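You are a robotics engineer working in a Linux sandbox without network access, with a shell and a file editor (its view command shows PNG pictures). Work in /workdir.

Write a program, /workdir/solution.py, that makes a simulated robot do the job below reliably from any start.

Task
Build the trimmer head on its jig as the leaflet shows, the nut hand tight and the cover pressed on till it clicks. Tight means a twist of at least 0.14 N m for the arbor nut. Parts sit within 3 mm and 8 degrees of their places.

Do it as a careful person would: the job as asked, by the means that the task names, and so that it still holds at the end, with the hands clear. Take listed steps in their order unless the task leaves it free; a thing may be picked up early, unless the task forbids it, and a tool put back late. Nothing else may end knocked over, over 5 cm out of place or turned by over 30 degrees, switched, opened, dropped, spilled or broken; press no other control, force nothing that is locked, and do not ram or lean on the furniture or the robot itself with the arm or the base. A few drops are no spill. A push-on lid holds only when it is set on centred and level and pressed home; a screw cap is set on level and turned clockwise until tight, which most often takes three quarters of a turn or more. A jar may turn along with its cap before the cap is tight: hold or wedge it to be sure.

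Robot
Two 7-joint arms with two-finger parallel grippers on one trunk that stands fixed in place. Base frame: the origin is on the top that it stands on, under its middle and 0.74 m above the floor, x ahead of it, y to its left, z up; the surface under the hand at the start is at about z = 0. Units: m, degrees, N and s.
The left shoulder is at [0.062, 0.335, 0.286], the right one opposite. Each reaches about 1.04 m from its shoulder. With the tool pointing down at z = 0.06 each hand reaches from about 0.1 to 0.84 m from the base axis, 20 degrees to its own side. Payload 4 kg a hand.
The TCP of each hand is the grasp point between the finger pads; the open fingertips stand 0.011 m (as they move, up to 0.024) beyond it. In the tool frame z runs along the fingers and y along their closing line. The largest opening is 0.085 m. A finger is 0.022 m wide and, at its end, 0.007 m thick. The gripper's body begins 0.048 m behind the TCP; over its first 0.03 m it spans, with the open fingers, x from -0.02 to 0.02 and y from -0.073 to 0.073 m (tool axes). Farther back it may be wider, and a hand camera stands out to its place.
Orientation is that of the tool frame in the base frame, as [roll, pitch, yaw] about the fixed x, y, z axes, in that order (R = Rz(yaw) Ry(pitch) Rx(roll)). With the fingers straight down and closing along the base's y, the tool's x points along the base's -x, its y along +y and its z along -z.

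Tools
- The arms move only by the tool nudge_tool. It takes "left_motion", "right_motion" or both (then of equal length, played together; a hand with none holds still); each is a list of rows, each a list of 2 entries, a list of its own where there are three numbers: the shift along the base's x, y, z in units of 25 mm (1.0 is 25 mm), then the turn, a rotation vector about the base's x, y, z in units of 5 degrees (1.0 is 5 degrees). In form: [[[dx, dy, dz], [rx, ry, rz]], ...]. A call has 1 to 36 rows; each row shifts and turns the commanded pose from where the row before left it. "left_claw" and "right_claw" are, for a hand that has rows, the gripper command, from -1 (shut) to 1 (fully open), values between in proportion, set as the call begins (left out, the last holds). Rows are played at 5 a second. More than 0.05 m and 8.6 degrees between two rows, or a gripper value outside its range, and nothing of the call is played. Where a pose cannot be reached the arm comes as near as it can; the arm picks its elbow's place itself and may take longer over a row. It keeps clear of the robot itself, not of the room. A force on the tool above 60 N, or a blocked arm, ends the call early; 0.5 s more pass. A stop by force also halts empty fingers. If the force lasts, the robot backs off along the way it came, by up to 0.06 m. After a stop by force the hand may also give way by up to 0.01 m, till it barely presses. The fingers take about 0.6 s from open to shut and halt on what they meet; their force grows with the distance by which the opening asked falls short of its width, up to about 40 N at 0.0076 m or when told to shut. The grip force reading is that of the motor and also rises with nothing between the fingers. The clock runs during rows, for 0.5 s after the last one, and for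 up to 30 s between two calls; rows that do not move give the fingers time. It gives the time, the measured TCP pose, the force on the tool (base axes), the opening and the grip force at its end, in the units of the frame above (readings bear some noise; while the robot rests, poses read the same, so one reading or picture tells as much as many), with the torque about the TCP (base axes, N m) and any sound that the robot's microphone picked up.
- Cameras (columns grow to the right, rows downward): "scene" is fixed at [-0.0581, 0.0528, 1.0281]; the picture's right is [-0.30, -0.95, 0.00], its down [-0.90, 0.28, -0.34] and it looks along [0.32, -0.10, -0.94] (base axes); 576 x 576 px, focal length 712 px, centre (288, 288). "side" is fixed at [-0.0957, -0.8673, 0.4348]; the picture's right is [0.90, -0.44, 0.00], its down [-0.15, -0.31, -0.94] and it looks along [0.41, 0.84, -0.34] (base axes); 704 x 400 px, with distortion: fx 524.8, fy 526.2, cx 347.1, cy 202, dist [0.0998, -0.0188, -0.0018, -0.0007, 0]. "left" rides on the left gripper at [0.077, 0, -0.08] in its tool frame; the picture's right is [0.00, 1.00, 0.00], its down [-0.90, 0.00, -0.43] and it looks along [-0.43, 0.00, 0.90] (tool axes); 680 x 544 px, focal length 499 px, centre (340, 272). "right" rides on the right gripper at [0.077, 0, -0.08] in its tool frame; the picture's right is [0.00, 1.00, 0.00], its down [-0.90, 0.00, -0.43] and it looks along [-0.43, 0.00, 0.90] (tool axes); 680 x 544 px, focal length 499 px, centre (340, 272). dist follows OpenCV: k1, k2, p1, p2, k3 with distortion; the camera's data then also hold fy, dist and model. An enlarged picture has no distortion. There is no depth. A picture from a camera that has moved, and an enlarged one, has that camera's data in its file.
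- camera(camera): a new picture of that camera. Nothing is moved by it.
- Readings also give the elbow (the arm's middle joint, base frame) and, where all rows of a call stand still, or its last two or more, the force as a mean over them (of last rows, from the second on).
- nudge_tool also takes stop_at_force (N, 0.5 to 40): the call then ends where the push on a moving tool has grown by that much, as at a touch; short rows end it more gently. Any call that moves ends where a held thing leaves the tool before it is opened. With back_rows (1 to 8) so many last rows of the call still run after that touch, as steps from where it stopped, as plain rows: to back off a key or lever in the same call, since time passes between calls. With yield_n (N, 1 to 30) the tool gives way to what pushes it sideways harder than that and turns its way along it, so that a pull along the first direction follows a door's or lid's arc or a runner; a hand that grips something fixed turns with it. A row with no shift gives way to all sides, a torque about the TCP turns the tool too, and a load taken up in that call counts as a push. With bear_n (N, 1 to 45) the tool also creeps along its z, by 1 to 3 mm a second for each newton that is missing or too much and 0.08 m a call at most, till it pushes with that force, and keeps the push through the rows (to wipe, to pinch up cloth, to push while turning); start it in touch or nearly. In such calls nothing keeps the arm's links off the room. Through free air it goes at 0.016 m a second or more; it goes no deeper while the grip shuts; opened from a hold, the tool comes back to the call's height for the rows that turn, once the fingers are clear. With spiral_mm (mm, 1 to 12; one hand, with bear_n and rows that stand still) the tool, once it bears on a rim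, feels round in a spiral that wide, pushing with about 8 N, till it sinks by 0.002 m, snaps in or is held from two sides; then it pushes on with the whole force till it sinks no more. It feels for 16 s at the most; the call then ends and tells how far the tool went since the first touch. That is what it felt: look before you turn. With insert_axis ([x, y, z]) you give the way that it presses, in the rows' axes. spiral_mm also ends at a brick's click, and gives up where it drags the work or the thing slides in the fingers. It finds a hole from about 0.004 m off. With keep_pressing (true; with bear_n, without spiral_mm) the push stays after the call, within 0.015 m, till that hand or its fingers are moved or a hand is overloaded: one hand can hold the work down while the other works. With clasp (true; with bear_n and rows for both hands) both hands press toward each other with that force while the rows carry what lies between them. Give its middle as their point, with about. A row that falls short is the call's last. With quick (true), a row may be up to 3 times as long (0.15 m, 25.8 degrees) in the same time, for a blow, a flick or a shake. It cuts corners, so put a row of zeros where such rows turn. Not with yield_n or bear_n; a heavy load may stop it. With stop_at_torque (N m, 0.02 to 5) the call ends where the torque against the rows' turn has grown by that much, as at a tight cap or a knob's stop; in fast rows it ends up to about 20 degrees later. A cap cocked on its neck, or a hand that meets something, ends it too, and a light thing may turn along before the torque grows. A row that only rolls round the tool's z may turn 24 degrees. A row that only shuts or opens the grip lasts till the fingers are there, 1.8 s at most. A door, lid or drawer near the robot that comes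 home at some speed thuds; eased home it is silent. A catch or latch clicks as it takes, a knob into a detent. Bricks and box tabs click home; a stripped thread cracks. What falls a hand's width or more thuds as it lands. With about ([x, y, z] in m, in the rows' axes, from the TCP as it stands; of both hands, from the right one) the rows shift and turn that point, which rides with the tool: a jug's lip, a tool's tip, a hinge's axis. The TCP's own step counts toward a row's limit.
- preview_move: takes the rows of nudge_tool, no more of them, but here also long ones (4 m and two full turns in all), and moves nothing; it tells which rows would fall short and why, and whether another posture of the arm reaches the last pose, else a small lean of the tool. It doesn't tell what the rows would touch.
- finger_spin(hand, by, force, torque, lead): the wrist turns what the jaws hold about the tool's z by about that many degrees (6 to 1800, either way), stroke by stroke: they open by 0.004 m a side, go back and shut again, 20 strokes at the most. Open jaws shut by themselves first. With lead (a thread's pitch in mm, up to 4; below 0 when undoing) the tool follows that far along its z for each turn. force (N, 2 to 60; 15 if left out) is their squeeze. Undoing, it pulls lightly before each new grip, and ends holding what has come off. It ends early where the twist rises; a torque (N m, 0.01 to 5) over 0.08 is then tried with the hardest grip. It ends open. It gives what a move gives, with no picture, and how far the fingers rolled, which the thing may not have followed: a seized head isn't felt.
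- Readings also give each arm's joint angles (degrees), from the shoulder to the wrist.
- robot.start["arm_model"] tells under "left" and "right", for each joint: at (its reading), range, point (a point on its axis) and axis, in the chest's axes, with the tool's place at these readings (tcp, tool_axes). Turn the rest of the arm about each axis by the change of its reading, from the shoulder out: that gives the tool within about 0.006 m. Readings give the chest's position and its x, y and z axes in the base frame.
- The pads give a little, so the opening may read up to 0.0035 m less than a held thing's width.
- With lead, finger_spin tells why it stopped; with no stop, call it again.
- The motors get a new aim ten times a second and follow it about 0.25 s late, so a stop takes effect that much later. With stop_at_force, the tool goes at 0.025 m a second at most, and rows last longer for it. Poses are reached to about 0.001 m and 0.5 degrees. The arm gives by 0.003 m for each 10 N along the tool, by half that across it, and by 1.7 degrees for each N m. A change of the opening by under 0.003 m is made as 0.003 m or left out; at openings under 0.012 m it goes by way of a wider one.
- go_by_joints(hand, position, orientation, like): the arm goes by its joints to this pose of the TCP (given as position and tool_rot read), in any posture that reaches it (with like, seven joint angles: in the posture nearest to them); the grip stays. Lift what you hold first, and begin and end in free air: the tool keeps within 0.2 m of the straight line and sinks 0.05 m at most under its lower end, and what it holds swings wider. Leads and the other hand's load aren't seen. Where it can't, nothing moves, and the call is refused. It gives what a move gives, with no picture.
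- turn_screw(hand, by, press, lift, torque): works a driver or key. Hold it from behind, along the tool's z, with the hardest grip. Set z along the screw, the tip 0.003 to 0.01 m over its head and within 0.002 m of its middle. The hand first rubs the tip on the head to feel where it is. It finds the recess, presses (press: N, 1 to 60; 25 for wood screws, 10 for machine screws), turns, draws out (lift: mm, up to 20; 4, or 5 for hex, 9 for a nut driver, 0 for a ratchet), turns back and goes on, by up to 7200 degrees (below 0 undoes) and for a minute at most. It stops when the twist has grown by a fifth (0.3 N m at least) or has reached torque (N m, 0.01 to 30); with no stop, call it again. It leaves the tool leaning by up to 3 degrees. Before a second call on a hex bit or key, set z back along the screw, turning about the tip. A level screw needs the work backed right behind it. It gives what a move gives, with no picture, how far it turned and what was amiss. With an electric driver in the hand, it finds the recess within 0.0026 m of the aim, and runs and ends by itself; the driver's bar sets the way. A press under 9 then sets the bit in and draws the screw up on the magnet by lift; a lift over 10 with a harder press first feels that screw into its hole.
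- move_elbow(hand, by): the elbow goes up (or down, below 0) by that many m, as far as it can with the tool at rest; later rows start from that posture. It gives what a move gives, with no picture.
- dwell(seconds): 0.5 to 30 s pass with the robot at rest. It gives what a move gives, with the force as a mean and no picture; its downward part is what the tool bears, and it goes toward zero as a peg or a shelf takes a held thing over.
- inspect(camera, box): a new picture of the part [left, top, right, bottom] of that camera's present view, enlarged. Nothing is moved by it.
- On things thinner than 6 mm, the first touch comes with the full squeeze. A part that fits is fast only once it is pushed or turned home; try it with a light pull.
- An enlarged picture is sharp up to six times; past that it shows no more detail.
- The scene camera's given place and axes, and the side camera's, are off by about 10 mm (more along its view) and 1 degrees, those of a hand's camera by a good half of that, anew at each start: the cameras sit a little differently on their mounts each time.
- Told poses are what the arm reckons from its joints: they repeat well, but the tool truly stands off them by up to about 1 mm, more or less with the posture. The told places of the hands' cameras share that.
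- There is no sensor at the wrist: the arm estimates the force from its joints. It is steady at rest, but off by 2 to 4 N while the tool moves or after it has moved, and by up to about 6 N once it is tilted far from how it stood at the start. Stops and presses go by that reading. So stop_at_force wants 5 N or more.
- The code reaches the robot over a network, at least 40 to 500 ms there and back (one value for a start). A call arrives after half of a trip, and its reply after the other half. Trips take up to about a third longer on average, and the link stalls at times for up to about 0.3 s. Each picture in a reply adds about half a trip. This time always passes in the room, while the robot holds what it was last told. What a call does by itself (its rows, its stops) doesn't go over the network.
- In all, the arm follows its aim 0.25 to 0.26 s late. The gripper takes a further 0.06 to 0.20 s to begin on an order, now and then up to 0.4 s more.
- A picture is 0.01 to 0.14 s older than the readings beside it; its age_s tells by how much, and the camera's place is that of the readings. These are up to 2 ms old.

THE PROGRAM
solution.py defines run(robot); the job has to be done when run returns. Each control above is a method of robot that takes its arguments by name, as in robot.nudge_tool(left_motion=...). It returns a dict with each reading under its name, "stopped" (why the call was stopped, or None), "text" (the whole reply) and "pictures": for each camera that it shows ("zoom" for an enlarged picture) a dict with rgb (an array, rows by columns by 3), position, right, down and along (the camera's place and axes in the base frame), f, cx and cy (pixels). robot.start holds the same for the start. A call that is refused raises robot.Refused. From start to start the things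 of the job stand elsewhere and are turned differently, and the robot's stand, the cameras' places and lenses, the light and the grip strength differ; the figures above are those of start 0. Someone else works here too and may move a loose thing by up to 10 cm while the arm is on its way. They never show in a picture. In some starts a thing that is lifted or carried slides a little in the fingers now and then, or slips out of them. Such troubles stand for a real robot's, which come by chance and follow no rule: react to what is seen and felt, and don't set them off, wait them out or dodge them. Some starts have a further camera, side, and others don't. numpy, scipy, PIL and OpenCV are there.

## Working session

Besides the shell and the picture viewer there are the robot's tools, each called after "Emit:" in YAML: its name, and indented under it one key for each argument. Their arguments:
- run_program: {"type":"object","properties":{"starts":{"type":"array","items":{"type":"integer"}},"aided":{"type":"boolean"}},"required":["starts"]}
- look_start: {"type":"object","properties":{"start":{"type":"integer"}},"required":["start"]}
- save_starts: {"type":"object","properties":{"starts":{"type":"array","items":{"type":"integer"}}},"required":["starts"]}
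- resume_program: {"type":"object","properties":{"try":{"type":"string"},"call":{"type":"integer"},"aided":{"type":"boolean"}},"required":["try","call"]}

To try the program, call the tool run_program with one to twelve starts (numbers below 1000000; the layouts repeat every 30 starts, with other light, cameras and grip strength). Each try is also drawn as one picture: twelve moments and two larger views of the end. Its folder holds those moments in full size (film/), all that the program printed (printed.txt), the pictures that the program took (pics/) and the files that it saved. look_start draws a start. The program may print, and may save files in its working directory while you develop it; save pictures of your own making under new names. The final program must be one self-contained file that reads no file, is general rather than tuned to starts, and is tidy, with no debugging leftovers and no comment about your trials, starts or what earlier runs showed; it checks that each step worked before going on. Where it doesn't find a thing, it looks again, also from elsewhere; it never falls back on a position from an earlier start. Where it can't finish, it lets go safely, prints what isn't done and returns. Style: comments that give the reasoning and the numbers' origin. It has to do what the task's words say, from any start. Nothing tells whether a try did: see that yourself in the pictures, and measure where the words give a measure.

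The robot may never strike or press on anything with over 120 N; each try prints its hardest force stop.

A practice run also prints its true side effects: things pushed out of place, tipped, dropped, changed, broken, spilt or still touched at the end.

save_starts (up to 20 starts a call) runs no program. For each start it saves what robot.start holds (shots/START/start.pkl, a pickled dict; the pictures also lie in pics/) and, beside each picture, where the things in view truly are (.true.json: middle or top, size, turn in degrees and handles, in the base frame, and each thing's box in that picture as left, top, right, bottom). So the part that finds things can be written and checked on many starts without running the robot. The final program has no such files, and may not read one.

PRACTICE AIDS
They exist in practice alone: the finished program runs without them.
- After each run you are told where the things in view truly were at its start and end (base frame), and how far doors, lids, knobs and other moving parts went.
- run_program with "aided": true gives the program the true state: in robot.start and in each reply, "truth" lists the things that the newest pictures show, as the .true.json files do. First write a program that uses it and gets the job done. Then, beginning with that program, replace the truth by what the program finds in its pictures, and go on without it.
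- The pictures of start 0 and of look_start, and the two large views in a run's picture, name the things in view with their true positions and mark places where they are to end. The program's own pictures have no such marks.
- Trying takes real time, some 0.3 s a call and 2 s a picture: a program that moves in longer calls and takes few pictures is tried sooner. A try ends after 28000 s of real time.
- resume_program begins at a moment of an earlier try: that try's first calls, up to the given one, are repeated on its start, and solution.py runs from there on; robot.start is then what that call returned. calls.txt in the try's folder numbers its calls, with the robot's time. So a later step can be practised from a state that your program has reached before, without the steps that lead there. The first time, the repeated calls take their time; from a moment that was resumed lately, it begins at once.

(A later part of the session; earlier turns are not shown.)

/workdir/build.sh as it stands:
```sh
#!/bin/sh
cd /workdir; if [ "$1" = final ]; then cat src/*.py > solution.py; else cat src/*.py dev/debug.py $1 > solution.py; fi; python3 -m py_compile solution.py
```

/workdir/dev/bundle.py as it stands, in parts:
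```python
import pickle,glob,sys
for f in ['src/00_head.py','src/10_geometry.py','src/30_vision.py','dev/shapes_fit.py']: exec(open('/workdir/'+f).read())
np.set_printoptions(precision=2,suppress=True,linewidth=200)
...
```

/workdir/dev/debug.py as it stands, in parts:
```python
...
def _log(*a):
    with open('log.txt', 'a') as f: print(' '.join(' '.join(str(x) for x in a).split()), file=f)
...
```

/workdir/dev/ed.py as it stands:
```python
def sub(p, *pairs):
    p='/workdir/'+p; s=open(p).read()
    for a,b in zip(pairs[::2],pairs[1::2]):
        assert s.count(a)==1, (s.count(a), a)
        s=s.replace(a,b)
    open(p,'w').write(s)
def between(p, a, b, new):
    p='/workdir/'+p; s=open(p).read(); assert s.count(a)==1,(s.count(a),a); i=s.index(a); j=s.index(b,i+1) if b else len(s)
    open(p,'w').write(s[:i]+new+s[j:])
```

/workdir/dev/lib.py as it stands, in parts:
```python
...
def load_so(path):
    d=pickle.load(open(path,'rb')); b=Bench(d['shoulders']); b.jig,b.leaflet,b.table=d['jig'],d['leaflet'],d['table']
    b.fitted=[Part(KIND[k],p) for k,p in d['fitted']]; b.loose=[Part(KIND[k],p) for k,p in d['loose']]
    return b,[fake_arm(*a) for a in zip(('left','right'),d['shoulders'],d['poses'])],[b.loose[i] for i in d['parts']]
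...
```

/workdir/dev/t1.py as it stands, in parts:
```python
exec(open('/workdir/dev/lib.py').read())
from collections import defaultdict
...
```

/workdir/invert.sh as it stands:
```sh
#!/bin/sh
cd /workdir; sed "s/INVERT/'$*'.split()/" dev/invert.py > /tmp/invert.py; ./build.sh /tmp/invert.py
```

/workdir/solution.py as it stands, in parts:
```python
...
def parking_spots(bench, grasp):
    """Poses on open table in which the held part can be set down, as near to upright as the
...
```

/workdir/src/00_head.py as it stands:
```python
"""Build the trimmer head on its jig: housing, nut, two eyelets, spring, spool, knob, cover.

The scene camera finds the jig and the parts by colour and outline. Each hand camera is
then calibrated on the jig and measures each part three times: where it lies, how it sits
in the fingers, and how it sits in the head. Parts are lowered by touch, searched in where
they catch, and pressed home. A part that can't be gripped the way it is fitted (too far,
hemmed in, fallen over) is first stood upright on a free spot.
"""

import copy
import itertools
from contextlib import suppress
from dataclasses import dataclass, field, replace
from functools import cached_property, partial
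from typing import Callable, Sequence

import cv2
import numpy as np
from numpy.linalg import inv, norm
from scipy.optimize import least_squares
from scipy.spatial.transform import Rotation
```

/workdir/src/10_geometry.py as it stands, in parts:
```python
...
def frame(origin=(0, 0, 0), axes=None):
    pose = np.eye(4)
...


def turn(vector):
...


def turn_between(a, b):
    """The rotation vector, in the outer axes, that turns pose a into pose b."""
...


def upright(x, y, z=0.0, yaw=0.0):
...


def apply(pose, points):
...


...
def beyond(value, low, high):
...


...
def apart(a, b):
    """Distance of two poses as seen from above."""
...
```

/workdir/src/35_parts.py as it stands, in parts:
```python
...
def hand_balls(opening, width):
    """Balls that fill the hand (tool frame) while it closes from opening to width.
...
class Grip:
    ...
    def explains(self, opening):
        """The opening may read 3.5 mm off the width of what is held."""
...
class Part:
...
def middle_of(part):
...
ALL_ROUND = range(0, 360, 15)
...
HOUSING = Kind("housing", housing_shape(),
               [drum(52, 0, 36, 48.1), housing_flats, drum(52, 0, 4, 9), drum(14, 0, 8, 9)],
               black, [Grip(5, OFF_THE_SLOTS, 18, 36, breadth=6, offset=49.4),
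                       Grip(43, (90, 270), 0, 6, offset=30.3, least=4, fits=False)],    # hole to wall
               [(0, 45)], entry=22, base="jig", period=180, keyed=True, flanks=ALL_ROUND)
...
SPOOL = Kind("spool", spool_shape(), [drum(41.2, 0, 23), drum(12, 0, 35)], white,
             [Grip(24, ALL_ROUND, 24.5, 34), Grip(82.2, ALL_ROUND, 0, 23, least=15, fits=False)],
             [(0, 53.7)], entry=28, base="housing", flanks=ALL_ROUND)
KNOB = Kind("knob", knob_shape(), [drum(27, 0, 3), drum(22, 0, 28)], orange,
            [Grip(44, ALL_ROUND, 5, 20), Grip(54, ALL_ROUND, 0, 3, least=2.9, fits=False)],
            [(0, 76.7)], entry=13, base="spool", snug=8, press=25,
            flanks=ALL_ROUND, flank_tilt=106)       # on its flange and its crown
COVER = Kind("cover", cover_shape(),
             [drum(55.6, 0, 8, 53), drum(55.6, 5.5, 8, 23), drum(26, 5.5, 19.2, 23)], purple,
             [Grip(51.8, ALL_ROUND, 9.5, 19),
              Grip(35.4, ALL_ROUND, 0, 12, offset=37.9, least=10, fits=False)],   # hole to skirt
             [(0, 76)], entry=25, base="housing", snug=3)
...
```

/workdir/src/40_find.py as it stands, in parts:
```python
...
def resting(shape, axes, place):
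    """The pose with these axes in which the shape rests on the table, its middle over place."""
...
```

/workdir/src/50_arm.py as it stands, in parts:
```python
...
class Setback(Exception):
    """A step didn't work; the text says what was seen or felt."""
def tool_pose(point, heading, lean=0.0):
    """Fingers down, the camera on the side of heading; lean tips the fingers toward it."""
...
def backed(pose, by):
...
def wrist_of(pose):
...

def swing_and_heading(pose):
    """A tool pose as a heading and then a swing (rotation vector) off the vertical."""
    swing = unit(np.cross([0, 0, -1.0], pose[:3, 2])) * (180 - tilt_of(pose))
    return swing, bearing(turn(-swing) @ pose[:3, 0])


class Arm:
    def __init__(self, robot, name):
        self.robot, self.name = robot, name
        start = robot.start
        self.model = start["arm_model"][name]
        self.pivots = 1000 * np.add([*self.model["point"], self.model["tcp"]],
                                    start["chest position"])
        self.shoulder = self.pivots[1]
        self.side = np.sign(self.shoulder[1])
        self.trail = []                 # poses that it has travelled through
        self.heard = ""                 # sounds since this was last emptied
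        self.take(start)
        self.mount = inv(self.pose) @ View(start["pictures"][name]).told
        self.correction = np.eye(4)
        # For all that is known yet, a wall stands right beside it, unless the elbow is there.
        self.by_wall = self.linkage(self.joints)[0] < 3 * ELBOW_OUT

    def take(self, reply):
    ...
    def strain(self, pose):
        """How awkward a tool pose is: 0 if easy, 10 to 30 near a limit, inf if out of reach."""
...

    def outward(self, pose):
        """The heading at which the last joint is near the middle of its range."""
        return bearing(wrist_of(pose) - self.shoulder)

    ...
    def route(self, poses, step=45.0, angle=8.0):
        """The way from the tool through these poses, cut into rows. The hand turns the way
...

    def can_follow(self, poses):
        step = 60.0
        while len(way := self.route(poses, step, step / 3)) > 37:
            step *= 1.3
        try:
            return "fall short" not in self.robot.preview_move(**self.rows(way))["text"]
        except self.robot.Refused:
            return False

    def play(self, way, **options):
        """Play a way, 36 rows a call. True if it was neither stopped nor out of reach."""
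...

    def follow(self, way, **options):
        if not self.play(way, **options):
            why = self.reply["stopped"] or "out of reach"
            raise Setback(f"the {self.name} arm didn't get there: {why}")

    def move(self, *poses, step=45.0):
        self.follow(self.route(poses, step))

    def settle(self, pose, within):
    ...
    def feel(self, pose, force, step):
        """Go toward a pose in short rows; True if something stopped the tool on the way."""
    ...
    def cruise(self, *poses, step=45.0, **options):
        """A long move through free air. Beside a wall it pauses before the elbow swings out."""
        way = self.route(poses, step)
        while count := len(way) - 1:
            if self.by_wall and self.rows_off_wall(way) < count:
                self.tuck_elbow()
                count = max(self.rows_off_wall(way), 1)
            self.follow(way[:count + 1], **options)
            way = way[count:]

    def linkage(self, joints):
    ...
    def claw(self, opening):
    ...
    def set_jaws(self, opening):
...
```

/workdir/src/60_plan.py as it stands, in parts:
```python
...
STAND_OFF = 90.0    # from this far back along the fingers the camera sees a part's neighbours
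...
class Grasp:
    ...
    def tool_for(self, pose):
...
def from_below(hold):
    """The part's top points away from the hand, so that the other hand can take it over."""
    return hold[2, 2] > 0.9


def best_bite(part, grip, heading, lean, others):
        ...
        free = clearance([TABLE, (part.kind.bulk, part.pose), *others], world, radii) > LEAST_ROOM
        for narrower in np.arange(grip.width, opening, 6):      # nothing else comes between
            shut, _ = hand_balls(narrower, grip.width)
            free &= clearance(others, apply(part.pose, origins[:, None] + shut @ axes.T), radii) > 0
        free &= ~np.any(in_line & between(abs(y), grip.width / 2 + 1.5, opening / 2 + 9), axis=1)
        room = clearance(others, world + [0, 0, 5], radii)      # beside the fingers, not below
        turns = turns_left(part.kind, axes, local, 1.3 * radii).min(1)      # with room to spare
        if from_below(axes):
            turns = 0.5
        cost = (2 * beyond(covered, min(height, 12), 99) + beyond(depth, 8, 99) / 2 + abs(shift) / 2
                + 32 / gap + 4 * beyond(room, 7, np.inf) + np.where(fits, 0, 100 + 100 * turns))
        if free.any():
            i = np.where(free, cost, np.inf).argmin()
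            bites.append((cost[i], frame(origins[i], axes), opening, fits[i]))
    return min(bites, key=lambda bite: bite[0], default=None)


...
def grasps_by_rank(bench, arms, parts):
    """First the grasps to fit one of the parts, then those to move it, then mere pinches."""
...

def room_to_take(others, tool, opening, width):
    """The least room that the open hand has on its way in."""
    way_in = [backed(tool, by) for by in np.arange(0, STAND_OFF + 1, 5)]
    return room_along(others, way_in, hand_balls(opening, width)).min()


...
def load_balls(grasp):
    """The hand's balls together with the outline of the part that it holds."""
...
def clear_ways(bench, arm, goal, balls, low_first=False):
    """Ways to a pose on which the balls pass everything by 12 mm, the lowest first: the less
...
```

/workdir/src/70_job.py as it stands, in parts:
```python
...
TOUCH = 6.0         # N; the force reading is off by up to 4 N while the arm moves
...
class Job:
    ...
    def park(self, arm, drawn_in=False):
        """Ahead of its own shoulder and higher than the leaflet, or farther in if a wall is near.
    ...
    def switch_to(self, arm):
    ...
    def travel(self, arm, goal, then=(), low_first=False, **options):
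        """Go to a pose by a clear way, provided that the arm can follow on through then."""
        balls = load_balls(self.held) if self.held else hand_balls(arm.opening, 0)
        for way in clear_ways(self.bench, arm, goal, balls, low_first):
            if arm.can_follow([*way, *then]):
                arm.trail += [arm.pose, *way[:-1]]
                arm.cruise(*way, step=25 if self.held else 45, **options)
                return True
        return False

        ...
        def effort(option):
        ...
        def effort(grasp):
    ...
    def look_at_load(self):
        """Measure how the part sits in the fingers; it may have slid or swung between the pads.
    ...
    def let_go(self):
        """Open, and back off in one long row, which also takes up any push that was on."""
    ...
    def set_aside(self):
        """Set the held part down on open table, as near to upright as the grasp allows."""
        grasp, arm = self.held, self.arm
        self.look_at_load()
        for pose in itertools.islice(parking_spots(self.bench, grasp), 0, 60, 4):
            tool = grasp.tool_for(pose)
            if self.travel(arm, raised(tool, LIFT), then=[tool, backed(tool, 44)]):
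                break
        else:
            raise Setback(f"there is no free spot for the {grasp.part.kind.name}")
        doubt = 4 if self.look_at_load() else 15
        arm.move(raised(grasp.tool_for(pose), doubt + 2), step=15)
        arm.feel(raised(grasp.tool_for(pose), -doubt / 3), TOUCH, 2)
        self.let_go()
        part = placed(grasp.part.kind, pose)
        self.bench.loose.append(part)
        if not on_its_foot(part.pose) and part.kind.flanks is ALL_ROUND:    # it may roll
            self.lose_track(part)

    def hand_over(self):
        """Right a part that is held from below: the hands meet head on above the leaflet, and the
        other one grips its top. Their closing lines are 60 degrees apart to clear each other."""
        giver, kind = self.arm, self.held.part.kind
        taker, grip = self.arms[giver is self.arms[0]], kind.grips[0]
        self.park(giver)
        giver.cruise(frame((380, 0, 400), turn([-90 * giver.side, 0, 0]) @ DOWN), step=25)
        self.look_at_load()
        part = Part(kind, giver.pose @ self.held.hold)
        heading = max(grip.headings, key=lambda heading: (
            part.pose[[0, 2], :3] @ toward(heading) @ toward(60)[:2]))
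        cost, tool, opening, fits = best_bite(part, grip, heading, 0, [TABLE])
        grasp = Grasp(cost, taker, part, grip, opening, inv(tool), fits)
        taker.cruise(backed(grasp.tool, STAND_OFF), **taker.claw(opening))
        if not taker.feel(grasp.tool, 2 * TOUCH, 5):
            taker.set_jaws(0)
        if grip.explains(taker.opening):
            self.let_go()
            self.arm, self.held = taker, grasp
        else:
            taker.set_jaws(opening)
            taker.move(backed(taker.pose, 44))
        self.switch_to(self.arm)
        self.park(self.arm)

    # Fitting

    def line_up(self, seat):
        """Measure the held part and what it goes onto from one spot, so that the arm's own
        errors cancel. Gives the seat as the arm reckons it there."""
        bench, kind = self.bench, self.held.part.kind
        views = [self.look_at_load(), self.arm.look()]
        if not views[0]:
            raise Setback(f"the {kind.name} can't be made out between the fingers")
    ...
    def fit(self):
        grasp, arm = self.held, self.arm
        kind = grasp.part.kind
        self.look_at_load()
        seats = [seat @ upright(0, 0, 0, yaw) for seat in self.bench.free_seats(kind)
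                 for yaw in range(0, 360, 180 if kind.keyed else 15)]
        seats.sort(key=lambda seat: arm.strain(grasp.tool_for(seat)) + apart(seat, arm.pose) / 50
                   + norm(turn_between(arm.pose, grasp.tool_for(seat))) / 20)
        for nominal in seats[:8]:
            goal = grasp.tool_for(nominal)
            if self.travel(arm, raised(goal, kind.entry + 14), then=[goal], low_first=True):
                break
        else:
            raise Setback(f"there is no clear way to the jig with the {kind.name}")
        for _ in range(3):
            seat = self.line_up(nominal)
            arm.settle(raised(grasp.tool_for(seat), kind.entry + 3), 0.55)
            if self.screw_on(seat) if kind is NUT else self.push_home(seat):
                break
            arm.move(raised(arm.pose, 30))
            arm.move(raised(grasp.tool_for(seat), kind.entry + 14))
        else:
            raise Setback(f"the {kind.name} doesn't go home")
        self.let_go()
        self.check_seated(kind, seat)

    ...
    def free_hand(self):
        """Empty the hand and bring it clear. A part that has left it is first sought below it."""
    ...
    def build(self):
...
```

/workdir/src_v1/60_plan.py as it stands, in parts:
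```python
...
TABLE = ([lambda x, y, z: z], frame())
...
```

```bash
cd /workdir && cp -r src src_v4 && python3 - <<'E'
exec(open('dev/ed.py').read())
between('src/70_job.py', '    def hand_over(self):', '    # Fitting', '''    def hand_over(self):
        """Right a part that is held from below: it is held out with its top toward the other hand,
        above the leaflet and so far from a wall that both wrists stay inside their shoulders."""
        held, giver = self.held, self.arm
        kind, taker = held.part.kind, self.arms[giver is self.arms[0]]
        aside = -130 * sum(arm.side for arm in self.arms if arm.by_wall)
        facing = frame((400, aside, 400), turn([90 * giver.side, 0, 0]))
        self.park(giver)
        offers = sorted((held.tool_for(facing @ upright(0, 0, 0, yaw)) for yaw in ALL_ROUND),
                        key=giver.effort)
        if not any(self.travel(giver, tool) for tool in offers[:6]):
            raise Setback(f"the {kind.name} can't be held out to the other hand")
        self.look_at_load()
        for grasp in takeovers(taker, Part(kind, giver.pose @ held.hold), held)[:6]:
            if self.travel(taker, backed(grasp.tool, STAND_OFF), then=[grasp.tool],
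                           **taker.claw(grasp.opening)):
                break
        else:
            raise Setback(f"the other hand can't get at the {kind.name}")
        if not taker.feel(grasp.tool, 2 * TOUCH, 5):
            taker.set_jaws(0)
        if grasp.grip.explains(taker.opening):
            self.let_go()
            self.arm, self.held = taker, grasp
        else:
            taker.set_jaws(grasp.opening)
            taker.move(backed(taker.pose, 44))
        self.switch_to(self.arm)
        self.park(self.arm)

''')
sub('src/70_job.py', '''        balls = load_balls(self.held) if self.held else hand_balls(arm.opening, 0)
''', '''        laden = self.held and self.held.arm is arm
        balls = load_balls(self.held) if laden else hand_balls(arm.opening, 0)
''', 'step=25 if self.held else 45', 'step=25 if laden else 45',
'''        seats.sort(key=lambda seat: arm.strain(grasp.tool_for(seat)) + apart(seat, arm.pose) / 50
                   + norm(turn_between(arm.pose, grasp.tool_for(seat))) / 20)
''', '''        seats.sort(key=lambda seat: arm.effort(grasp.tool_for(seat)) + apart(seat, arm.pose) / 50)
''')
sub('src/50_arm.py', '''    def outward(self, pose):''', '''    def effort(self, pose):
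        return self.strain(pose) + norm(turn_between(self.pose, pose)) / 20

    def outward(self, pose):''',
'''        self.heard = ""                 # sounds''', '''        self.barred = []                # poses that something has kept it from on such a way
        self.heard = ""                 # sounds''',
'''    def can_follow(self, poses):
        step = 60.0
''', '''    def can_follow(self, poses):
        if any(hand_shift(pose, bar) < 15 for pose in self.route(poses, 15) for bar in self.barred):
            return False
        step = 60.0
''',
'''            self.follow(way[:count + 1], **options)
            way = way[count:]
''', '''            if not self.play(way[:count + 1], **options):
                reached = np.argmin([hand_shift(pose, self.pose) for pose in way])
                self.barred += [pose for pose in way[reached:] if hand_shift(pose, self.pose) > 20][:1]
                raise self.halt()
            way = way[count:]
''',
'''    def follow(self, way, **options):
        if not self.play(way, **options):
            why = self.reply["stopped"] or "out of reach"
            raise Setback(f"the {self.name} arm didn't get there: {why}")

    def move(self, *poses, step=45.0):
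        self.follow(self.route(poses, step))
''', '''    def halt(self):
        why = self.reply["stopped"] or "out of reach"
        return Setback(f"the {self.name} arm didn't get there: {why}")

    def move(self, *poses, step=45.0):
        if not self.play(self.route(poses, step)):
            raise self.halt()
''',
'''def swing_and_heading(pose):''', '''def hand_shift(a, b):
    """How far the fingers or the wrist, whichever is more, are apart in two tool poses."""
    return max(norm((a - b)[:3, 3]), norm(wrist_of(a) - wrist_of(b)))


def swing_and_heading(pose):''')
sub('src/60_plan.py', '''    return hold[2, 2] > 0.9
''', '''    return hold[2, 2] > 0.6
''', '''            turns = 0.5
''', '''            turns = 1.5 - axes[2, 2]
''', '''def room_to_take(''', '''def takeovers(arm, part, held):
    """The grasps to fit a part that the other hand holds out, the best first. That hand needs
    room to let go."""
    grip, found = part.kind.grips[0], []
    other, other_radii = hand_balls(held.grip.width + 10, held.grip.width)
    for heading in grip.headings:
        cost, tool, opening, fits = best_bite(part, grip, heading, 0, [TABLE])
        own, radii = hand_balls(opening, grip.width)
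        room = np.min(cdist(apply(held.hold @ tool, own), other) - radii[:, None] - other_radii)
        cost += arm.effort(part.pose @ tool) + beyond(room, 15, np.inf)
        found.append(Grasp(cost, arm, part, grip, opening, inv(tool), fits))
    return sorted(found, key=lambda grasp: grasp.cost)


def room_to_take(''')
sub('src/00_head.py', 'from scipy.spatial.transform', 'from scipy.spatial.distance import cdist\nfrom scipy.spatial.transform')
E
cat > dev/invert.py <<'E'

# practice only: turn some parts over before the job, and forget that
_gb = Job.get_bearings
def get_bearings(self):
    global best_bite
    _gb(self)
    for kind in [k for k in (HOUSING, SPOOL, KNOB, COVER) if k.name in INVERT]:
        for _ in range(3):
            try:
                self.free_hand(); self.take(kind)
                if not self.held.fits: self.set_aside(); continue
                bb, grips = best_bite, kind.grips
                best_bite = lambda p, g, h, l, o: bb(p, g, h, 135 if kind is HOUSING else 180, o); kind.grips = grips[::-1]
                try: self.hand_over()
                finally: best_bite, kind.grips = bb, grips
                _log('NOTE reversed', kind.name, from_below(self.held.hold))
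                self.set_aside(); break
            except Setback as e: _log('NOTE hook', str(e)[:60])
        for p in self.bench.loose:
            if p.kind is kind: p.pose = upright(*middle_of(p)[:2])
        self.lost_at = []
Job.get_bearings = get_bearings
E
cat > /tmp/t6.py <<'E'
exec(open('/workdir/dev/lib.py').read())
b,arms,parts=load_so(sorted(glob.glob('runs/044_start114/so*.pkl'))[0])
arms[1].by_wall=True
for a in arms: x,y,z=a.shoulder; a.pose=tool_pose((x+440,(0.7 if a.by_wall else .95)*y,z+155),0)
for k in (HOUSING,SPOOL,KNOB,COVER):
    old=next(p for p in b.loose if p.kind is k); p=Part(k,resting(k.shape,turn([180 if k is not SPOOL else 160,0,0]),old.pose[:2,3])); b.loose[b.loose.index(old)]=p
    for G in grasps_by_rank(b,arms,[p]):
        G=sorted(G,key=lambda g:g.cost)
        if G: g=G[0]; print(k.name,len(G),round(g.cost),g.grip.width,g.opening,g.hold[:3,2],g.hold[:3,3],from_below(g.hold)); break
    for giver,taker in (arms,arms[::-1]):
        facing = frame((400, 130, 400), turn([90 * giver.side, 0, 0]))
        t=min((g.tool_for(facing @ upright(0, 0, 0, yaw)) for yaw in ALL_ROUND),key=giver.effort)
        T=takeovers(taker,Part(k,t@g.hold),g)[0]
        print('  ',giver.name,round(giver.effort(t),1),wrist_of(t),t[:3,0],'| taker',round(T.cost,1),T.fits,wrist_of(backed(T.tool,90)),T.tool[:3,0], next(clear_ways(b,giver,t,load_balls(g)),[]).__len__(), next(clear_ways(b,taker,backed(T.tool,90),hand_balls(85,0)),[]).__len__())
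E
python3 /tmp/t6.py; ./invert.sh housing spool knob cover
```

```text
housing 6 214 43 51 [0.71 0.   0.71] [  6.88 -30.3   17.94] True
   left 5.4 [487.1  366.4  611.45] [ 0.35 -0.71  0.61] | taker 8.6 True [ 412.79 -311.77  352.28] [0.97 0.   0.26] 1 1
   right 5.0 [ 611.45 -106.4   487.1 ] [0.61 0.71 0.35] | taker 8.6 True [412.79 571.77 447.72] [ 0.97  0.   -0.26] 1 1
spool 100 175 82.2 85.0 [-0.5   0.    0.87] [ 5.75  0.   -9.55] True
   left 5.3 [322.52 386.89 534.19] [ 0.43  0.5  -0.75] | taker 12.3 True [ 400.   -317.98  400.  ] [0.97 0.   0.26] 1 1
   right 5.5 [ 265.81 -126.89  477.48] [ 0.75 -0.5  -0.43] | taker 12.4 True [400.   577.98 400.  ] [ 0.87  0.   -0.5 ] 1 1
knob 252 154 54 70 [0. 0. 1.] [-0.    0.    9.15] True
   left 4.6 [400.   448.65 400.  ] [ 0.97 -0.   -0.26] | taker 9.9 True [ 400.   -296.42  400.  ] [0.5  0.   0.87] 1 1
   right 4.6 [ 400.   -188.65  400.  ] [0.97 0.   0.26] | taker 9.8 True [400.   556.42 400.  ] [ 0.5   0.   -0.87] 1 1
cover 125 161 35.4 51.4 [ 0. -0.  1.] [ -0.   -37.9    8.03] True
   left 4.6 [409.81 447.53 436.61] [ 0.97 -0.   -0.26] | taker 12.3 True [ 400.   -299.59  400.  ] [0.97 0.   0.26] 1 1
   right 4.6 [ 409.81 -187.53  363.39] [0.97 0.   0.26] | taker 12.3 True [400.   559.59 400.  ] [ 0.97  0.   -0.26] 1 1
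```

```bash
cd /workdir && python3 - <<'E'
exec(open('dev/ed.py').read())
sub('src/50_arm.py', '''                reached = np.argmin([hand_shift(pose, self.pose) for pose in way])
                self.barred += [pose for pose in way[reached:] if hand_shift(pose, self.pose) > 20][:1]
                raise self.halt()
''', '''                ahead = way[np.argmin([hand_shift(pose, self.pose) for pose in way]):]
                if self.reply["stopped"]:
                    self.barred += [pose for pose in ahead if hand_shift(pose, self.pose) > 20][:1]
                raise self.halt()
''')
E
./invert.sh housing spool knob cover
```

```text
(no output)
```

Emit:
run_program:
  starts: [114,38]

```text
start 114: the program ran to its end; ended at 1209 s after 1132 calls; force stops 0; side effects: none; picture: runs/045_start114/film.png
truly, at the start (base frame, m): head housing middle [0.624, 0.235, 0.018], turned 67.0 degrees; line eyelet middle [0.605, -0.027, 0.008], turned -53.0 degrees; line eyelet middle [0.239, -0.033, 0.008], turned -66.0 degrees; head spring middle [0.678, 0.043, 0.012], turned -85.0 degrees; wound spool middle [0.196, 0.205, 0.018], turned 115.0 degrees; bump knob middle [0.41, 0.189, 0.014], turned -165.0 degrees; arbor nut middle [0.552, 0.034, 0.008], turned 58.0 degrees; head cover middle [0.215, -0.193, 0.01], turned 5.0 degrees; leaflet middle [0.563, -0.283, 0.133], turned 172.0 degrees
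truly, at the end (base frame, m): head housing middle [0.45, -0.005, 0.063], turned 1.0 degrees; line eyelet middle [0.498, -0.004, 0.073], turned 1.0 degrees; line eyelet middle [0.402, -0.006, 0.073], turned 2.0 degrees; head spring middle [0.449, -0.006, 0.061], turned -81.0 degrees; wound spool middle [0.449, -0.005, 0.071], turned 54.0 degrees; bump knob middle [0.45, -0.005, 0.091], turned 134.0 degrees; arbor nut middle [0.45, -0.005, 0.061], turned 56.0 degrees; head cover middle [0.45, -0.005, 0.086], turned 35.0 degrees; leaflet middle [0.563, -0.283, 0.133], turned 172.0 degrees
The trimmer head is built.

start 38: the program ran to its end; ended at 600 s after 734 calls; force stops 0; side effects: none; picture: runs/045_start38/film.png
truly, at the start (base frame, m): head housing middle [0.315, 0.227, 0.018], turned 104.0 degrees; line eyelet middle [0.237, 0.122, 0.008], turned 100.0 degrees; line eyelet middle [0.357, -0.176, 0.008], turned 94.0 degrees; head spring middle [0.054, 0.217, 0.012], turned 142.0 degrees; wound spool middle [0.225, -0.116, 0.018], turned 161.0 degrees; bump knob middle [0.233, -0.237, 0.014], turned -114.0 degrees; arbor nut middle [0.179, 0.246, 0.008], turned 33.0 degrees; head cover middle [0.406, -0.261, 0.01], turned 1.0 degrees; leaflet middle [0.548, 0.106, 0.133], turned -93.0 degrees
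truly, at the end (base frame, m): head housing middle [0.327, 0.281, 0.018], turned 61.0 degrees; line eyelet middle [0.237, 0.122, 0.008], turned 100.0 degrees; line eyelet middle [0.357, -0.176, 0.008], turned 94.0 degrees; head spring middle [0.054, 0.217, 0.012], turned 142.0 degrees; wound spool middle [0.297, -0.11, 0.018], turned -140.0 degrees; bump knob middle [0.356, 0.16, 0.014], turned -55.0 degrees; arbor nut middle [0.179, 0.246, 0.008], turned 33.0 degrees; head cover middle [0.503, -0.32, 0.01], turned -14.0 degrees; leaflet middle [0.548, 0.106, 0.133], turned -93.0 degrees
Trying again, as there is no free spot for the cover.
Trying again, as there is no free spot for the cover.
Stopped, as there is no free spot for the cover. Not fitted: housing, nut, eyelet, eyelet, spring, spool, knob, cover.
```

```bash
cd /workdir && python3 dev/sm.py 045; grep -c "" runs/045_start38/log.txt;  grep -n -A14 "reversed cover" runs/045_start38/log.txt | cut -c1-330 | head -30
```

```text
045_start114  <30:leaflet [ 566. -284.] -96 loose 8> hou:l4 L.50~~~ <58:hook the other hand can't get at the housing> L.57~~~ hou:l5 L.48~~~ <156:hook the other hand can't get at the housing> L.46~~~ hou:l5 <222:hook the left arm didn't get there: out of reach> L.53 <225:hook the left arm didn't get there: out of reach> L.61 spo:r22~~~ <286:hook the spool can't be held out to the other hand> spo:r8~~~ <345:hook the spool can't be held out to the other hand> kno:r4~~~ <405:hook the knob can't be held out to the other hand> kno:r5~~~ <465:hook the knob can't be held out to the other hand> kno:r5~~~ <525:hook the knob can't be held out to the other hand> cov:l19~~~ <587:hook the other hand can't get at the cover> cov:l8~~~ <652:hook the other hand can't get at the cover>~~~ cov:l8~~~ <833:hook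 the other hand can't get at the cover> hou:l4 | nut:l7 | eye:r7 | eye:r8 SP | spr:l10 | spo:r8 SP g7.4! SP | kno:r5 | cov:r8 *snap* |
045_start38  <25:leaflet [545. 107.] -3 loose 8> hou:r4~~~ <77:hook the housing can't be held out to the other hand> hou:r4~~~ <136:hook the housing can't be held out to the other hand> hou:r4~~~ <197:hook the housing can't be held out to the other hand> spo:l8~~~ <258:hook the spool can't be held out to the other hand> spo:l8~~~ <318:hook the spool can't be held out to the other hand> spo:l8~~~ <379:hook the spool can't be held out to the other hand> kno:l15~~~ <439:hook the knob can't be held out to the other hand> kno:l4~~~ <499:hook the knob can't be held out to the other hand> kno:l8~~~ <559:hook the knob can't be held out to the other hand> cov:r8~~~ <620:hook the cover can't be held out to the other hand> cov:r8~~~ <679:hook the cover can't be held out to the other hand> <681:hook there is no free spot for the cover>
691
```

```bash
cd /workdir && sed -n '30,36p;676,690p' runs/045_start38/log.txt | cut -c1-400; echo; sed -n '38,46p;215,226p;572,580p' runs/045_start114/log.txt | cut -c1-400
```

```text
fit take housing [314.5 226.9 -0. 0. 0. 14. ] 0.86 #3
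. r 89.1 get_bearings/feel [356.7 201.5 42. ] h59 t0 F [-0. 0. 0.] w21.2
. r 91.0 set_jaws/stay [357. 201.7 42.5] h59 t0 F [-1. -1. -0.] w4.8
. r 92.7 get_bearings/move [356.8 201.4 87.6] h59 t0 F [ 1. 1. -2.] w4.8
. r 98.8 travel/cruise [ 502.6 -318.9 441.4] h-0 t0 F [ 0. 2. -2.] w4.8 J[-12 20 -22 59 8 102 -8] E30
no way r 1 [435. 43. 435.] h45 t90 right hand would fall short: row 4, 5, 6, 7 (row 4: joint 6 at its end (1 is at the shoulder); short by 0.038 m and 10.0 degrees; no clear posture reaches the last pose from here)
no way r 3 [435. 43. 435.] h45 t90 right hand would fall short: row 5, 6, 7, 8, 9 (row 5: joint 6 at its end (1 is at the shoulder); short by 0.04 m and 11.0 degrees; no clear posture reaches the last pose from here)
no way r 2 [400. 31. 400.] h90 t90 right hand would fall short: row 12, 13, 14, 15 (row 12: joint 6 at its end (1 is at the shoulder); short by 0.023 m and 9.0 degrees; no clear posture reaches the last pose from here; it does with the tool turned by [0.0, 0.0, 30.
no way r 4 [400. 31. 400.] h90 t90 right hand would fall short: row 10, 11, 12, 13, 14, 15 (row 10: joint 6 at its end (1 is at the shoulder); short by 0.007 m and 9.0 degrees; no clear posture reaches the last pose from here; it does with the tool turned by [0.0,
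no way r 2 [400. 31. 400.] h90 t90 right hand would fall short: row 9, 10, 11, 12, 13 (row 9: joint 6 at its end (1 is at the shoulder); short by 0.007 m and 9.0 degrees; no clear posture reaches the last pose from here; it does with the tool turned by [0.0, 0.0, 3
NOTE hook the cover can't be held out to the other hand
load [ -0.3 0.2 -30.7 0.2 0.2 -15. ] 0.85 #44
NOTE hook there is no free spot for the cover
load [ -0.3 0.2 -30.7 0.2 0.2 -15. ] 0.84 #45
load [ -0.3 0.2 -30.7 0.2 0.2 -15. ] 0.85 #46
load [ -0.3 0.2 -30.7 0.2 0.2 -15. ] 0.84 #47
load [ -0.3 0.2 -30.7 0.2 0.2 -15. ] 0.85 #48
. r 583.8 withdraw/feel [ 503.1 -319.6 259.5] h-0 t0 F [ 0. -0. 0.] w52.0
. r 591.8 withdraw/feel [ 503. -319.3 79.5] h-0 t0 F [ 0. -0. 0.] w52.0
. r 594.9 withdraw/feel [ 503.1 -319.6 30.2] h-0 t0 F [-2. -0. 2.] w52.0 {'stopped': 'touch'}
. r 596.5 set_jaws/stay [ 503.1 -319.5 30.2] h-0 t0 F [-1. 0. 0.] w62.8
. r 597.5 withdraw/let_go [ 502. -319.3 74.3] h-0 t0 F [-1. 1. -0.] w62.8

. l 94.3 set_jaws/stay [642.9 189.8 42.2] h23 t0 F [-3. 1. 2.] w4.7
. l 96.6 get_bearings/move [642.8 189.1 86.9] h23 t0 F [-3. -0. 2.] w4.7
. l 100.5 travel/cruise [505.1 310.6 440.4] h-0 t0 F [-2. -1. 2.] w4.7 J[ 6 19 6 59 -2 102 0] E-6
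. l 106.4 travel/cruise [435. 88.1 365.8] h45 t90 F [-1. 1. -2.] w4.7 J[ 78 79 83 51 14 117 -43] E-400
load [ -0.9 49.6 -42.7 0. -0.2 -45.1] 0.50 #5
no way r 2 [430. 148. 392.] h89 t135 right hand would fall short: row 3, 4, 5, 6, 7, 8, 9, 10, 11, 12, 13, 14 (row 3: the arm would meet the other arm; short by 0.024 m and 9.0 degrees; no clear posture reaches the last pose from here; it does with the tool turned by
no way r 4 [430. 148. 392.] h89 t135 right hand would fall short: row 4, 5, 6, 7, 8, 9, 10, 11, 12, 13, 14, 15, 16 (row 4: the arm would meet the other arm; short by 0.024 m and 9.0 degrees; no clear posture reaches the last pose from here; it does with the tool turn
no way r 4 [430. 148. 392.] h89 t135 right hand would fall short: row 4, 5, 6, 7, 8, 9, 10, 11, 12, 13, 14, 15, 16, 17 (row 4: joint 6 at its end (1 is at the shoulder); short by 0.025 m and 9.0 degrees; no clear posture reaches the last pose from here; it does with
no way r 4 [430. 148. 392.] h89 t135 right hand would fall short: row 2, 3, 4, 5, 6, 7, 8, 9, 10, 11, 12, 13, 14, 15, 16, 17 (row 2: joint 6 at its end (1 is at the shoulder); short by 0.007 m and 0.0 degrees; no clear posture reaches the last pose from here; it does
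. l 234.9 set_jaws/stay [564.4 225.1 41.7] h-74 t0 F [-2. -1. 2.] w4.7
. l 236.5 get_bearings/move [564.7 225.5 86.9] h-74 t0 F [-4. 0. 1.] w4.7
. l 240.2 travel/cruise [504.2 311.2 440.5] h0 t0 F [-1. 1. 2.] w4.7 J[ 41 31 81 60 -33 111 25] E-137
. l 241.7 unwind/cruise [378.9 327.6 396.9] h-0 t0 F [-2. -0. 2.] w4.7 J[ 83 16 107 91 -16 94 24] E-120
. l 247.7 unwind/take_posture [379.2 328.1 396.4] h-0 t0 F [-3. -0. 2.] w4.7 J[42 0 42 90 0 90 1] E7
. l 248.9 unwind/cruise [504. 311. 440.8] h0 t0 F [-2. 0. 0.] w4.7 J[ 28 22 44 60 -15 104 10] E-66
. l 252.4 travel/cruise [451.8 140.1 381.9] h35 t69 F [-3. -1. -2.] w4.7 {'reach': ['left hand out of reach, approached as far as the arm can: row 14 (row 14: the arm would meet the other arm; short by 0.014 m and 6.0 degrees)']} J[ 72 56 58 57 21 114 -49] E-330
NOTE hook the left arm didn't get there: out of reach
load [ -0.9 49.4 -42.5 -0.3 -0.2 -45.1] 0.53 #15
. l 255.4 travel/cruise [454.8 139.9 372.4] h33 t67 F [-3. -2. -3.] w4.7 {'reach': ['left hand out of reach, approached as far as the arm can: row 1 (row 1: the arm would meet the other arm; short by 0.01 m and 3.0 degrees)']} J[ 72 55 56 57 19 113 -48] E-326
NOTE hook the left arm didn't get there: out of reach
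load [ -1. 49.4 -42.4 -0.3 -0.2 -45.1] 0.61 #16
no way r 3 [427. 138. 373.] h135 t90 right hand would fall short: row 2, 3, 4, 5, 6, 7, 8, 9, 10, 11, 12, 13, 14, 15, 16 (row 2: the arm would meet the other arm; short by 0.012 m and 2.0 degrees; no clear posture reaches the last pose from here)
no way r 2 [433. 138. 381.] h120 t90 right hand would fall short: row 4, 5, 6, 7, 8, 9, 10, 11, 12, 13 (row 4: joint 6 at its end (1 is at the shoulder); short by 0.039 m and 13.0 degrees; no clear posture reaches the last pose from here)
no way r 4 [433. 138. 381.] h120 t90 right hand would fall short: row 5, 6, 7, 8, 9, 10, 11, 12, 13, 14, 15 (row 5: joint 6 at its end (1 is at the shoulder); short by 0.043 m and 15.0 degrees; no clear posture reaches the last pose from here)
no way r 4 [433. 138. 381.] h120 t90 right hand would fall short: row 2, 3, 4, 5, 6, 7, 8, 9, 10, 11, 12, 13, 14, 15, 16 (row 2: joint 6 at its end (1 is at the shoulder); short by 0.006 m and 0.0 degrees; no clear posture reaches the last pose from here)
no way r 5 [433. 138. 381.] h120 t90 right hand would fall short: row 3, 4, 5, 6, 7, 8, 9, 10, 11, 12, 13, 14, 15, 16, 17, 18, 19, 20 (row 3: the arm would meet the other arm; short by 0.013 m and 2.0 degrees; no clear posture reaches the last pose from here)
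no way r 3 [433. 138. 381.] h120 t90 right hand would fall short: row 2, 3, 4, 5, 6, 7, 8, 9, 10, 11, 12, 13, 14, 15, 16, 17, 18 (row 2: the arm would meet the other arm; short by 0.013 m and 2.0 degrees; no clear posture reaches the last pose from here)
no way r 5 [433. 138. 381.] h120 t90 right hand would fall short: row 3, 4, 5, 6, 7, 8, 9, 10, 11, 12, 13, 14, 15, 16, 17, 18 (row 3: the arm would meet the other arm; short by 0.012 m and 2.0 degrees; no clear posture reaches the last pose from here)
no way r 3 [433. 138. 381.] h120 t90 right hand would fall short: row 2, 3, 4, 5, 6, 7, 8, 9, 10, 11, 12, 13, 14, 15, 16 (row 2: the arm would meet the other arm; short by 0.012 m and 2.0 degrees; no clear posture reaches the last pose from here)
no way r 2 [436. 138. 390.] h105 t90 right hand would fall short: row 3, 4, 5, 6, 7, 8, 9, 10, 11, 12 (row 3: joint 6 at its end (1 is at the shoulder); short by 0.009 m and 3.0 degrees; no clear posture reaches the last pose from here)
```

```bash
cd /workdir && python3 - <<'E'
exec(open('dev/ed.py').read())
sub('src/70_job.py', '''        """Set the held part down on open table, as near to upright as the grasp allows."""
        grasp, arm = self.held, self.arm
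        self.look_at_load()
        for pose in itertools.islice(parking_spots(self.bench, grasp), 0, 60, 4):
''', '''        """Set the held part down on open table, or for want of that, where it stood before."""
        grasp, arm = self.held, self.arm
        self.look_at_load()
        for pose in itertools.chain(itertools.islice(parking_spots(self.bench, grasp), 0, 60, 4),
                                    filter(on_its_foot, [grasp.part.pose])):
''')
E
cat > invert.sh <<'E'
#!/bin/sh
cd /workdir; sed "s/INVERT/'$*'.split()/" dev/invert.py > /tmp/invert.py; ./build.sh /tmp/invert.py
sed -i 's/turn(\[90 \* giver.side, 0, 0\])/turn([90 * giver.side * np.sign(held.hold[2, 2]), 0, 0])/' solution.py; grep -c "np.sign(held.hold" solution.py
E
./invert.sh housing spool knob cover
```

```text
1
```

Emit:
run_program:
  starts: [114,38]

```text
start 114: the program ran to its end; ended at 1243 s after 645 calls; force stops 0; side effects: none; picture: runs/046_start114/film.png
truly, at the start (base frame, m): head housing middle [0.624, 0.235, 0.018], turned 67.0 degrees; line eyelet middle [0.605, -0.027, 0.008], turned -53.0 degrees; line eyelet middle [0.239, -0.033, 0.008], turned -66.0 degrees; head spring middle [0.678, 0.043, 0.012], turned -85.0 degrees; wound spool middle [0.196, 0.205, 0.018], turned 115.0 degrees; bump knob middle [0.41, 0.189, 0.014], turned -165.0 degrees; arbor nut middle [0.552, 0.034, 0.008], turned 58.0 degrees; head cover middle [0.215, -0.193, 0.01], turned 5.0 degrees; leaflet middle [0.563, -0.283, 0.133], turned 172.0 degrees
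truly, at the end (base frame, m): head housing middle [0.45, -0.005, 0.063], turned -180.0 degrees; line eyelet middle [0.498, -0.005, 0.073], turned 1.0 degrees; line eyelet middle [0.402, -0.006, 0.073], turned 0.0 degrees; head spring middle [0.45, -0.005, 0.061], turned -85.0 degrees; wound spool middle [0.45, -0.006, 0.071], turned 18.0 degrees; bump knob middle [0.45, -0.005, 0.091], turned 150.0 degrees; arbor nut middle [0.45, -0.005, 0.061], turned 48.0 degrees; head cover middle [0.45, -0.005, 0.086], turned 78.0 degrees; leaflet middle [0.563, -0.283, 0.133], turned 172.0 degrees
Trying again, as the knob is nowhere to be seen.
Trying again, as the cover is no longer under the hand.
The trimmer head is built.

start 38: the program ran to its end; ended at 1406 s after 656 calls; force stops 0; side effects: none; picture: runs/046_start38/film.png
truly, at the start (base frame, m): head housing middle [0.315, 0.227, 0.018], turned 104.0 degrees; line eyelet middle [0.237, 0.122, 0.008], turned 100.0 degrees; line eyelet middle [0.357, -0.176, 0.008], turned 94.0 degrees; head spring middle [0.054, 0.217, 0.012], turned 142.0 degrees; wound spool middle [0.225, -0.116, 0.018], turned 161.0 degrees; bump knob middle [0.233, -0.237, 0.014], turned -114.0 degrees; arbor nut middle [0.179, 0.246, 0.008], turned 33.0 degrees; head cover middle [0.406, -0.261, 0.01], turned 1.0 degrees; leaflet middle [0.548, 0.106, 0.133], turned -93.0 degrees
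truly, at the end (base frame, m): head housing middle [0.256, 0.05, 0.063], turned 91.0 degrees; line eyelet middle [0.255, 0.097, 0.073], turned 91.0 degrees; line eyelet middle [0.256, 0.002, 0.073], turned 91.0 degrees; head spring middle [0.256, 0.05, 0.061], turned 97.0 degrees; wound spool middle [0.256, 0.05, 0.071], turned 20.0 degrees; bump knob middle [0.256, 0.05, 0.091], turned 143.0 degrees; arbor nut middle [0.255, 0.05, 0.061], turned 27.0 degrees; head cover middle [0.256, 0.05, 0.086], turned 2.0 degrees; leaflet middle [0.548, 0.106, 0.133], turned -93.0 degrees
Trying again, as the knob is nowhere to be seen.
The trimmer head is built.
```

```bash
cd /workdir && python3 dev/sm.py 046; grep -h "hand_over\|examine knob" runs/046_start38/log.txt | cut -c1-150 | tail -22
```

```text
046_start114  <30:leaflet [ 568. -284.] -96 loose 8> hou:l4 L.64 <50:reversed housing True> spo:r22 <63:hook the hand met something on its way to the spool> x0/.62v32v67 spo:r22 <92:reversed spool True> kno:r4 <121:reversed knob True> cov:l19 <149:reversed cover True> hou:l4 SP | nut:l7 | eye:r7 | eye:r8 SP | spr:l10 | spo:l8 x163/.63v86 spo:l159 | [383:the knob is nowhere to be seen] x179/.94v86 kno:l155 | cov:r8 [444:the cover is no longer under the hand] x178/.54v76 cov:r155 L.63 *snap* |
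046_start38  <25:leaflet [544. 109.] -2 loose 8> hou:r4 <45:reversed housing True> spo:l8 <72:reversed spool True> kno:l16 <100:reversed knob True> cov:r8 <127:reversed cover True> hou:l5 x180/.62v82 hou:r213 L.59 | nut:r30 | eye:l8 | eye:r130 eye:r8 | spr:r39 L.58 SP | spo:r8 x180/.83v80 spo:r155 | [395:the knob is nowhere to be seen] x167/.81v83 kno:r159 | cov:l8 x179/.59v70 cov:l156 *snap* |
. l 113.8 hand_over/feel [383. 18.3 426.5] h-71 t60 F [ 1. -1. -1.] w51.2
. r 118.1 hand_over/let_go [398.8 -85.5 350.3] h-1 t90 F [-4. 1. -6.] w14.8
. r 182.3 hand_over/feel [398. 9.7 399.5] h-0 t90 F [-4. 0. -7.] w85.2
. l 186.8 hand_over/let_go [399.7 93.3 398.8] h-0 t90 F [-1. -5. -2.] w33.6
. r 269.8 hand_over/feel [400.9 -9.4 400.2] h73 t90 F [-5. -1. -7.] w70.4
. l 274.5 hand_over/let_go [400.1 69.9 399.6] h1 t90 F [ 0. -4. -4.] w53.6
. l 345.4 hand_over/feel [399.6 7.2 439.6] h-0 t90 F [-0. -2. -2.] w50.4
. r 350.0 hand_over/let_go [398.5 -73. 400.4] h-1 t90 F [-4. -0. -6.] w62.8
. l 503.0 hand_over/feel [411.7 42.8 448.4] h15 t91 F [-1. -2. -3.] w20.4
. r 509.2 hand_over/let_go [354.1 -49.6 417.7] h-78 t53 F [-2. 0. -4.] w52.4
. l 1011.2 hand_over/feel [399.5 48.2 401.7] h0 t90 F [-1. -1. -2.] w40.0
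. r 1015.6 hand_over/let_go [398.7 -32.6 401. ] h-1 t90 F [-3. 1. -6.] w85.2
examine knob [ 298.9 -116.4 6.1] -> [ 296.4 -109.6 15. ] tilt 167 18s 0.81 #87 #88
. l 1243.1 hand_over/feel [400.2 26.5 400.5] h-74 t91 F [ 0. -3. -2.] w60.0
. r 1247.4 hand_over/let_go [414.3 -50.8 400.9] h14 t90 F [-3. -1. -7.] w62.8
. r 1367.8 hand_over/feel [399.2 -30.8 399.9] h-0 t90 F [-4. -1. -5.] w67.6
. l 1372.7 hand_over/let_go [400.2 52.3 438.7] h0 t90 F [ 0. -5. -2.] w44.4
```

```bash
cd /workdir && ./build.sh && rm -rf src_v4 && cp -r src src_v4 && df -h . | tail -1
```

```text
/dev/vda        252G  4.4G   77G   6% /
```

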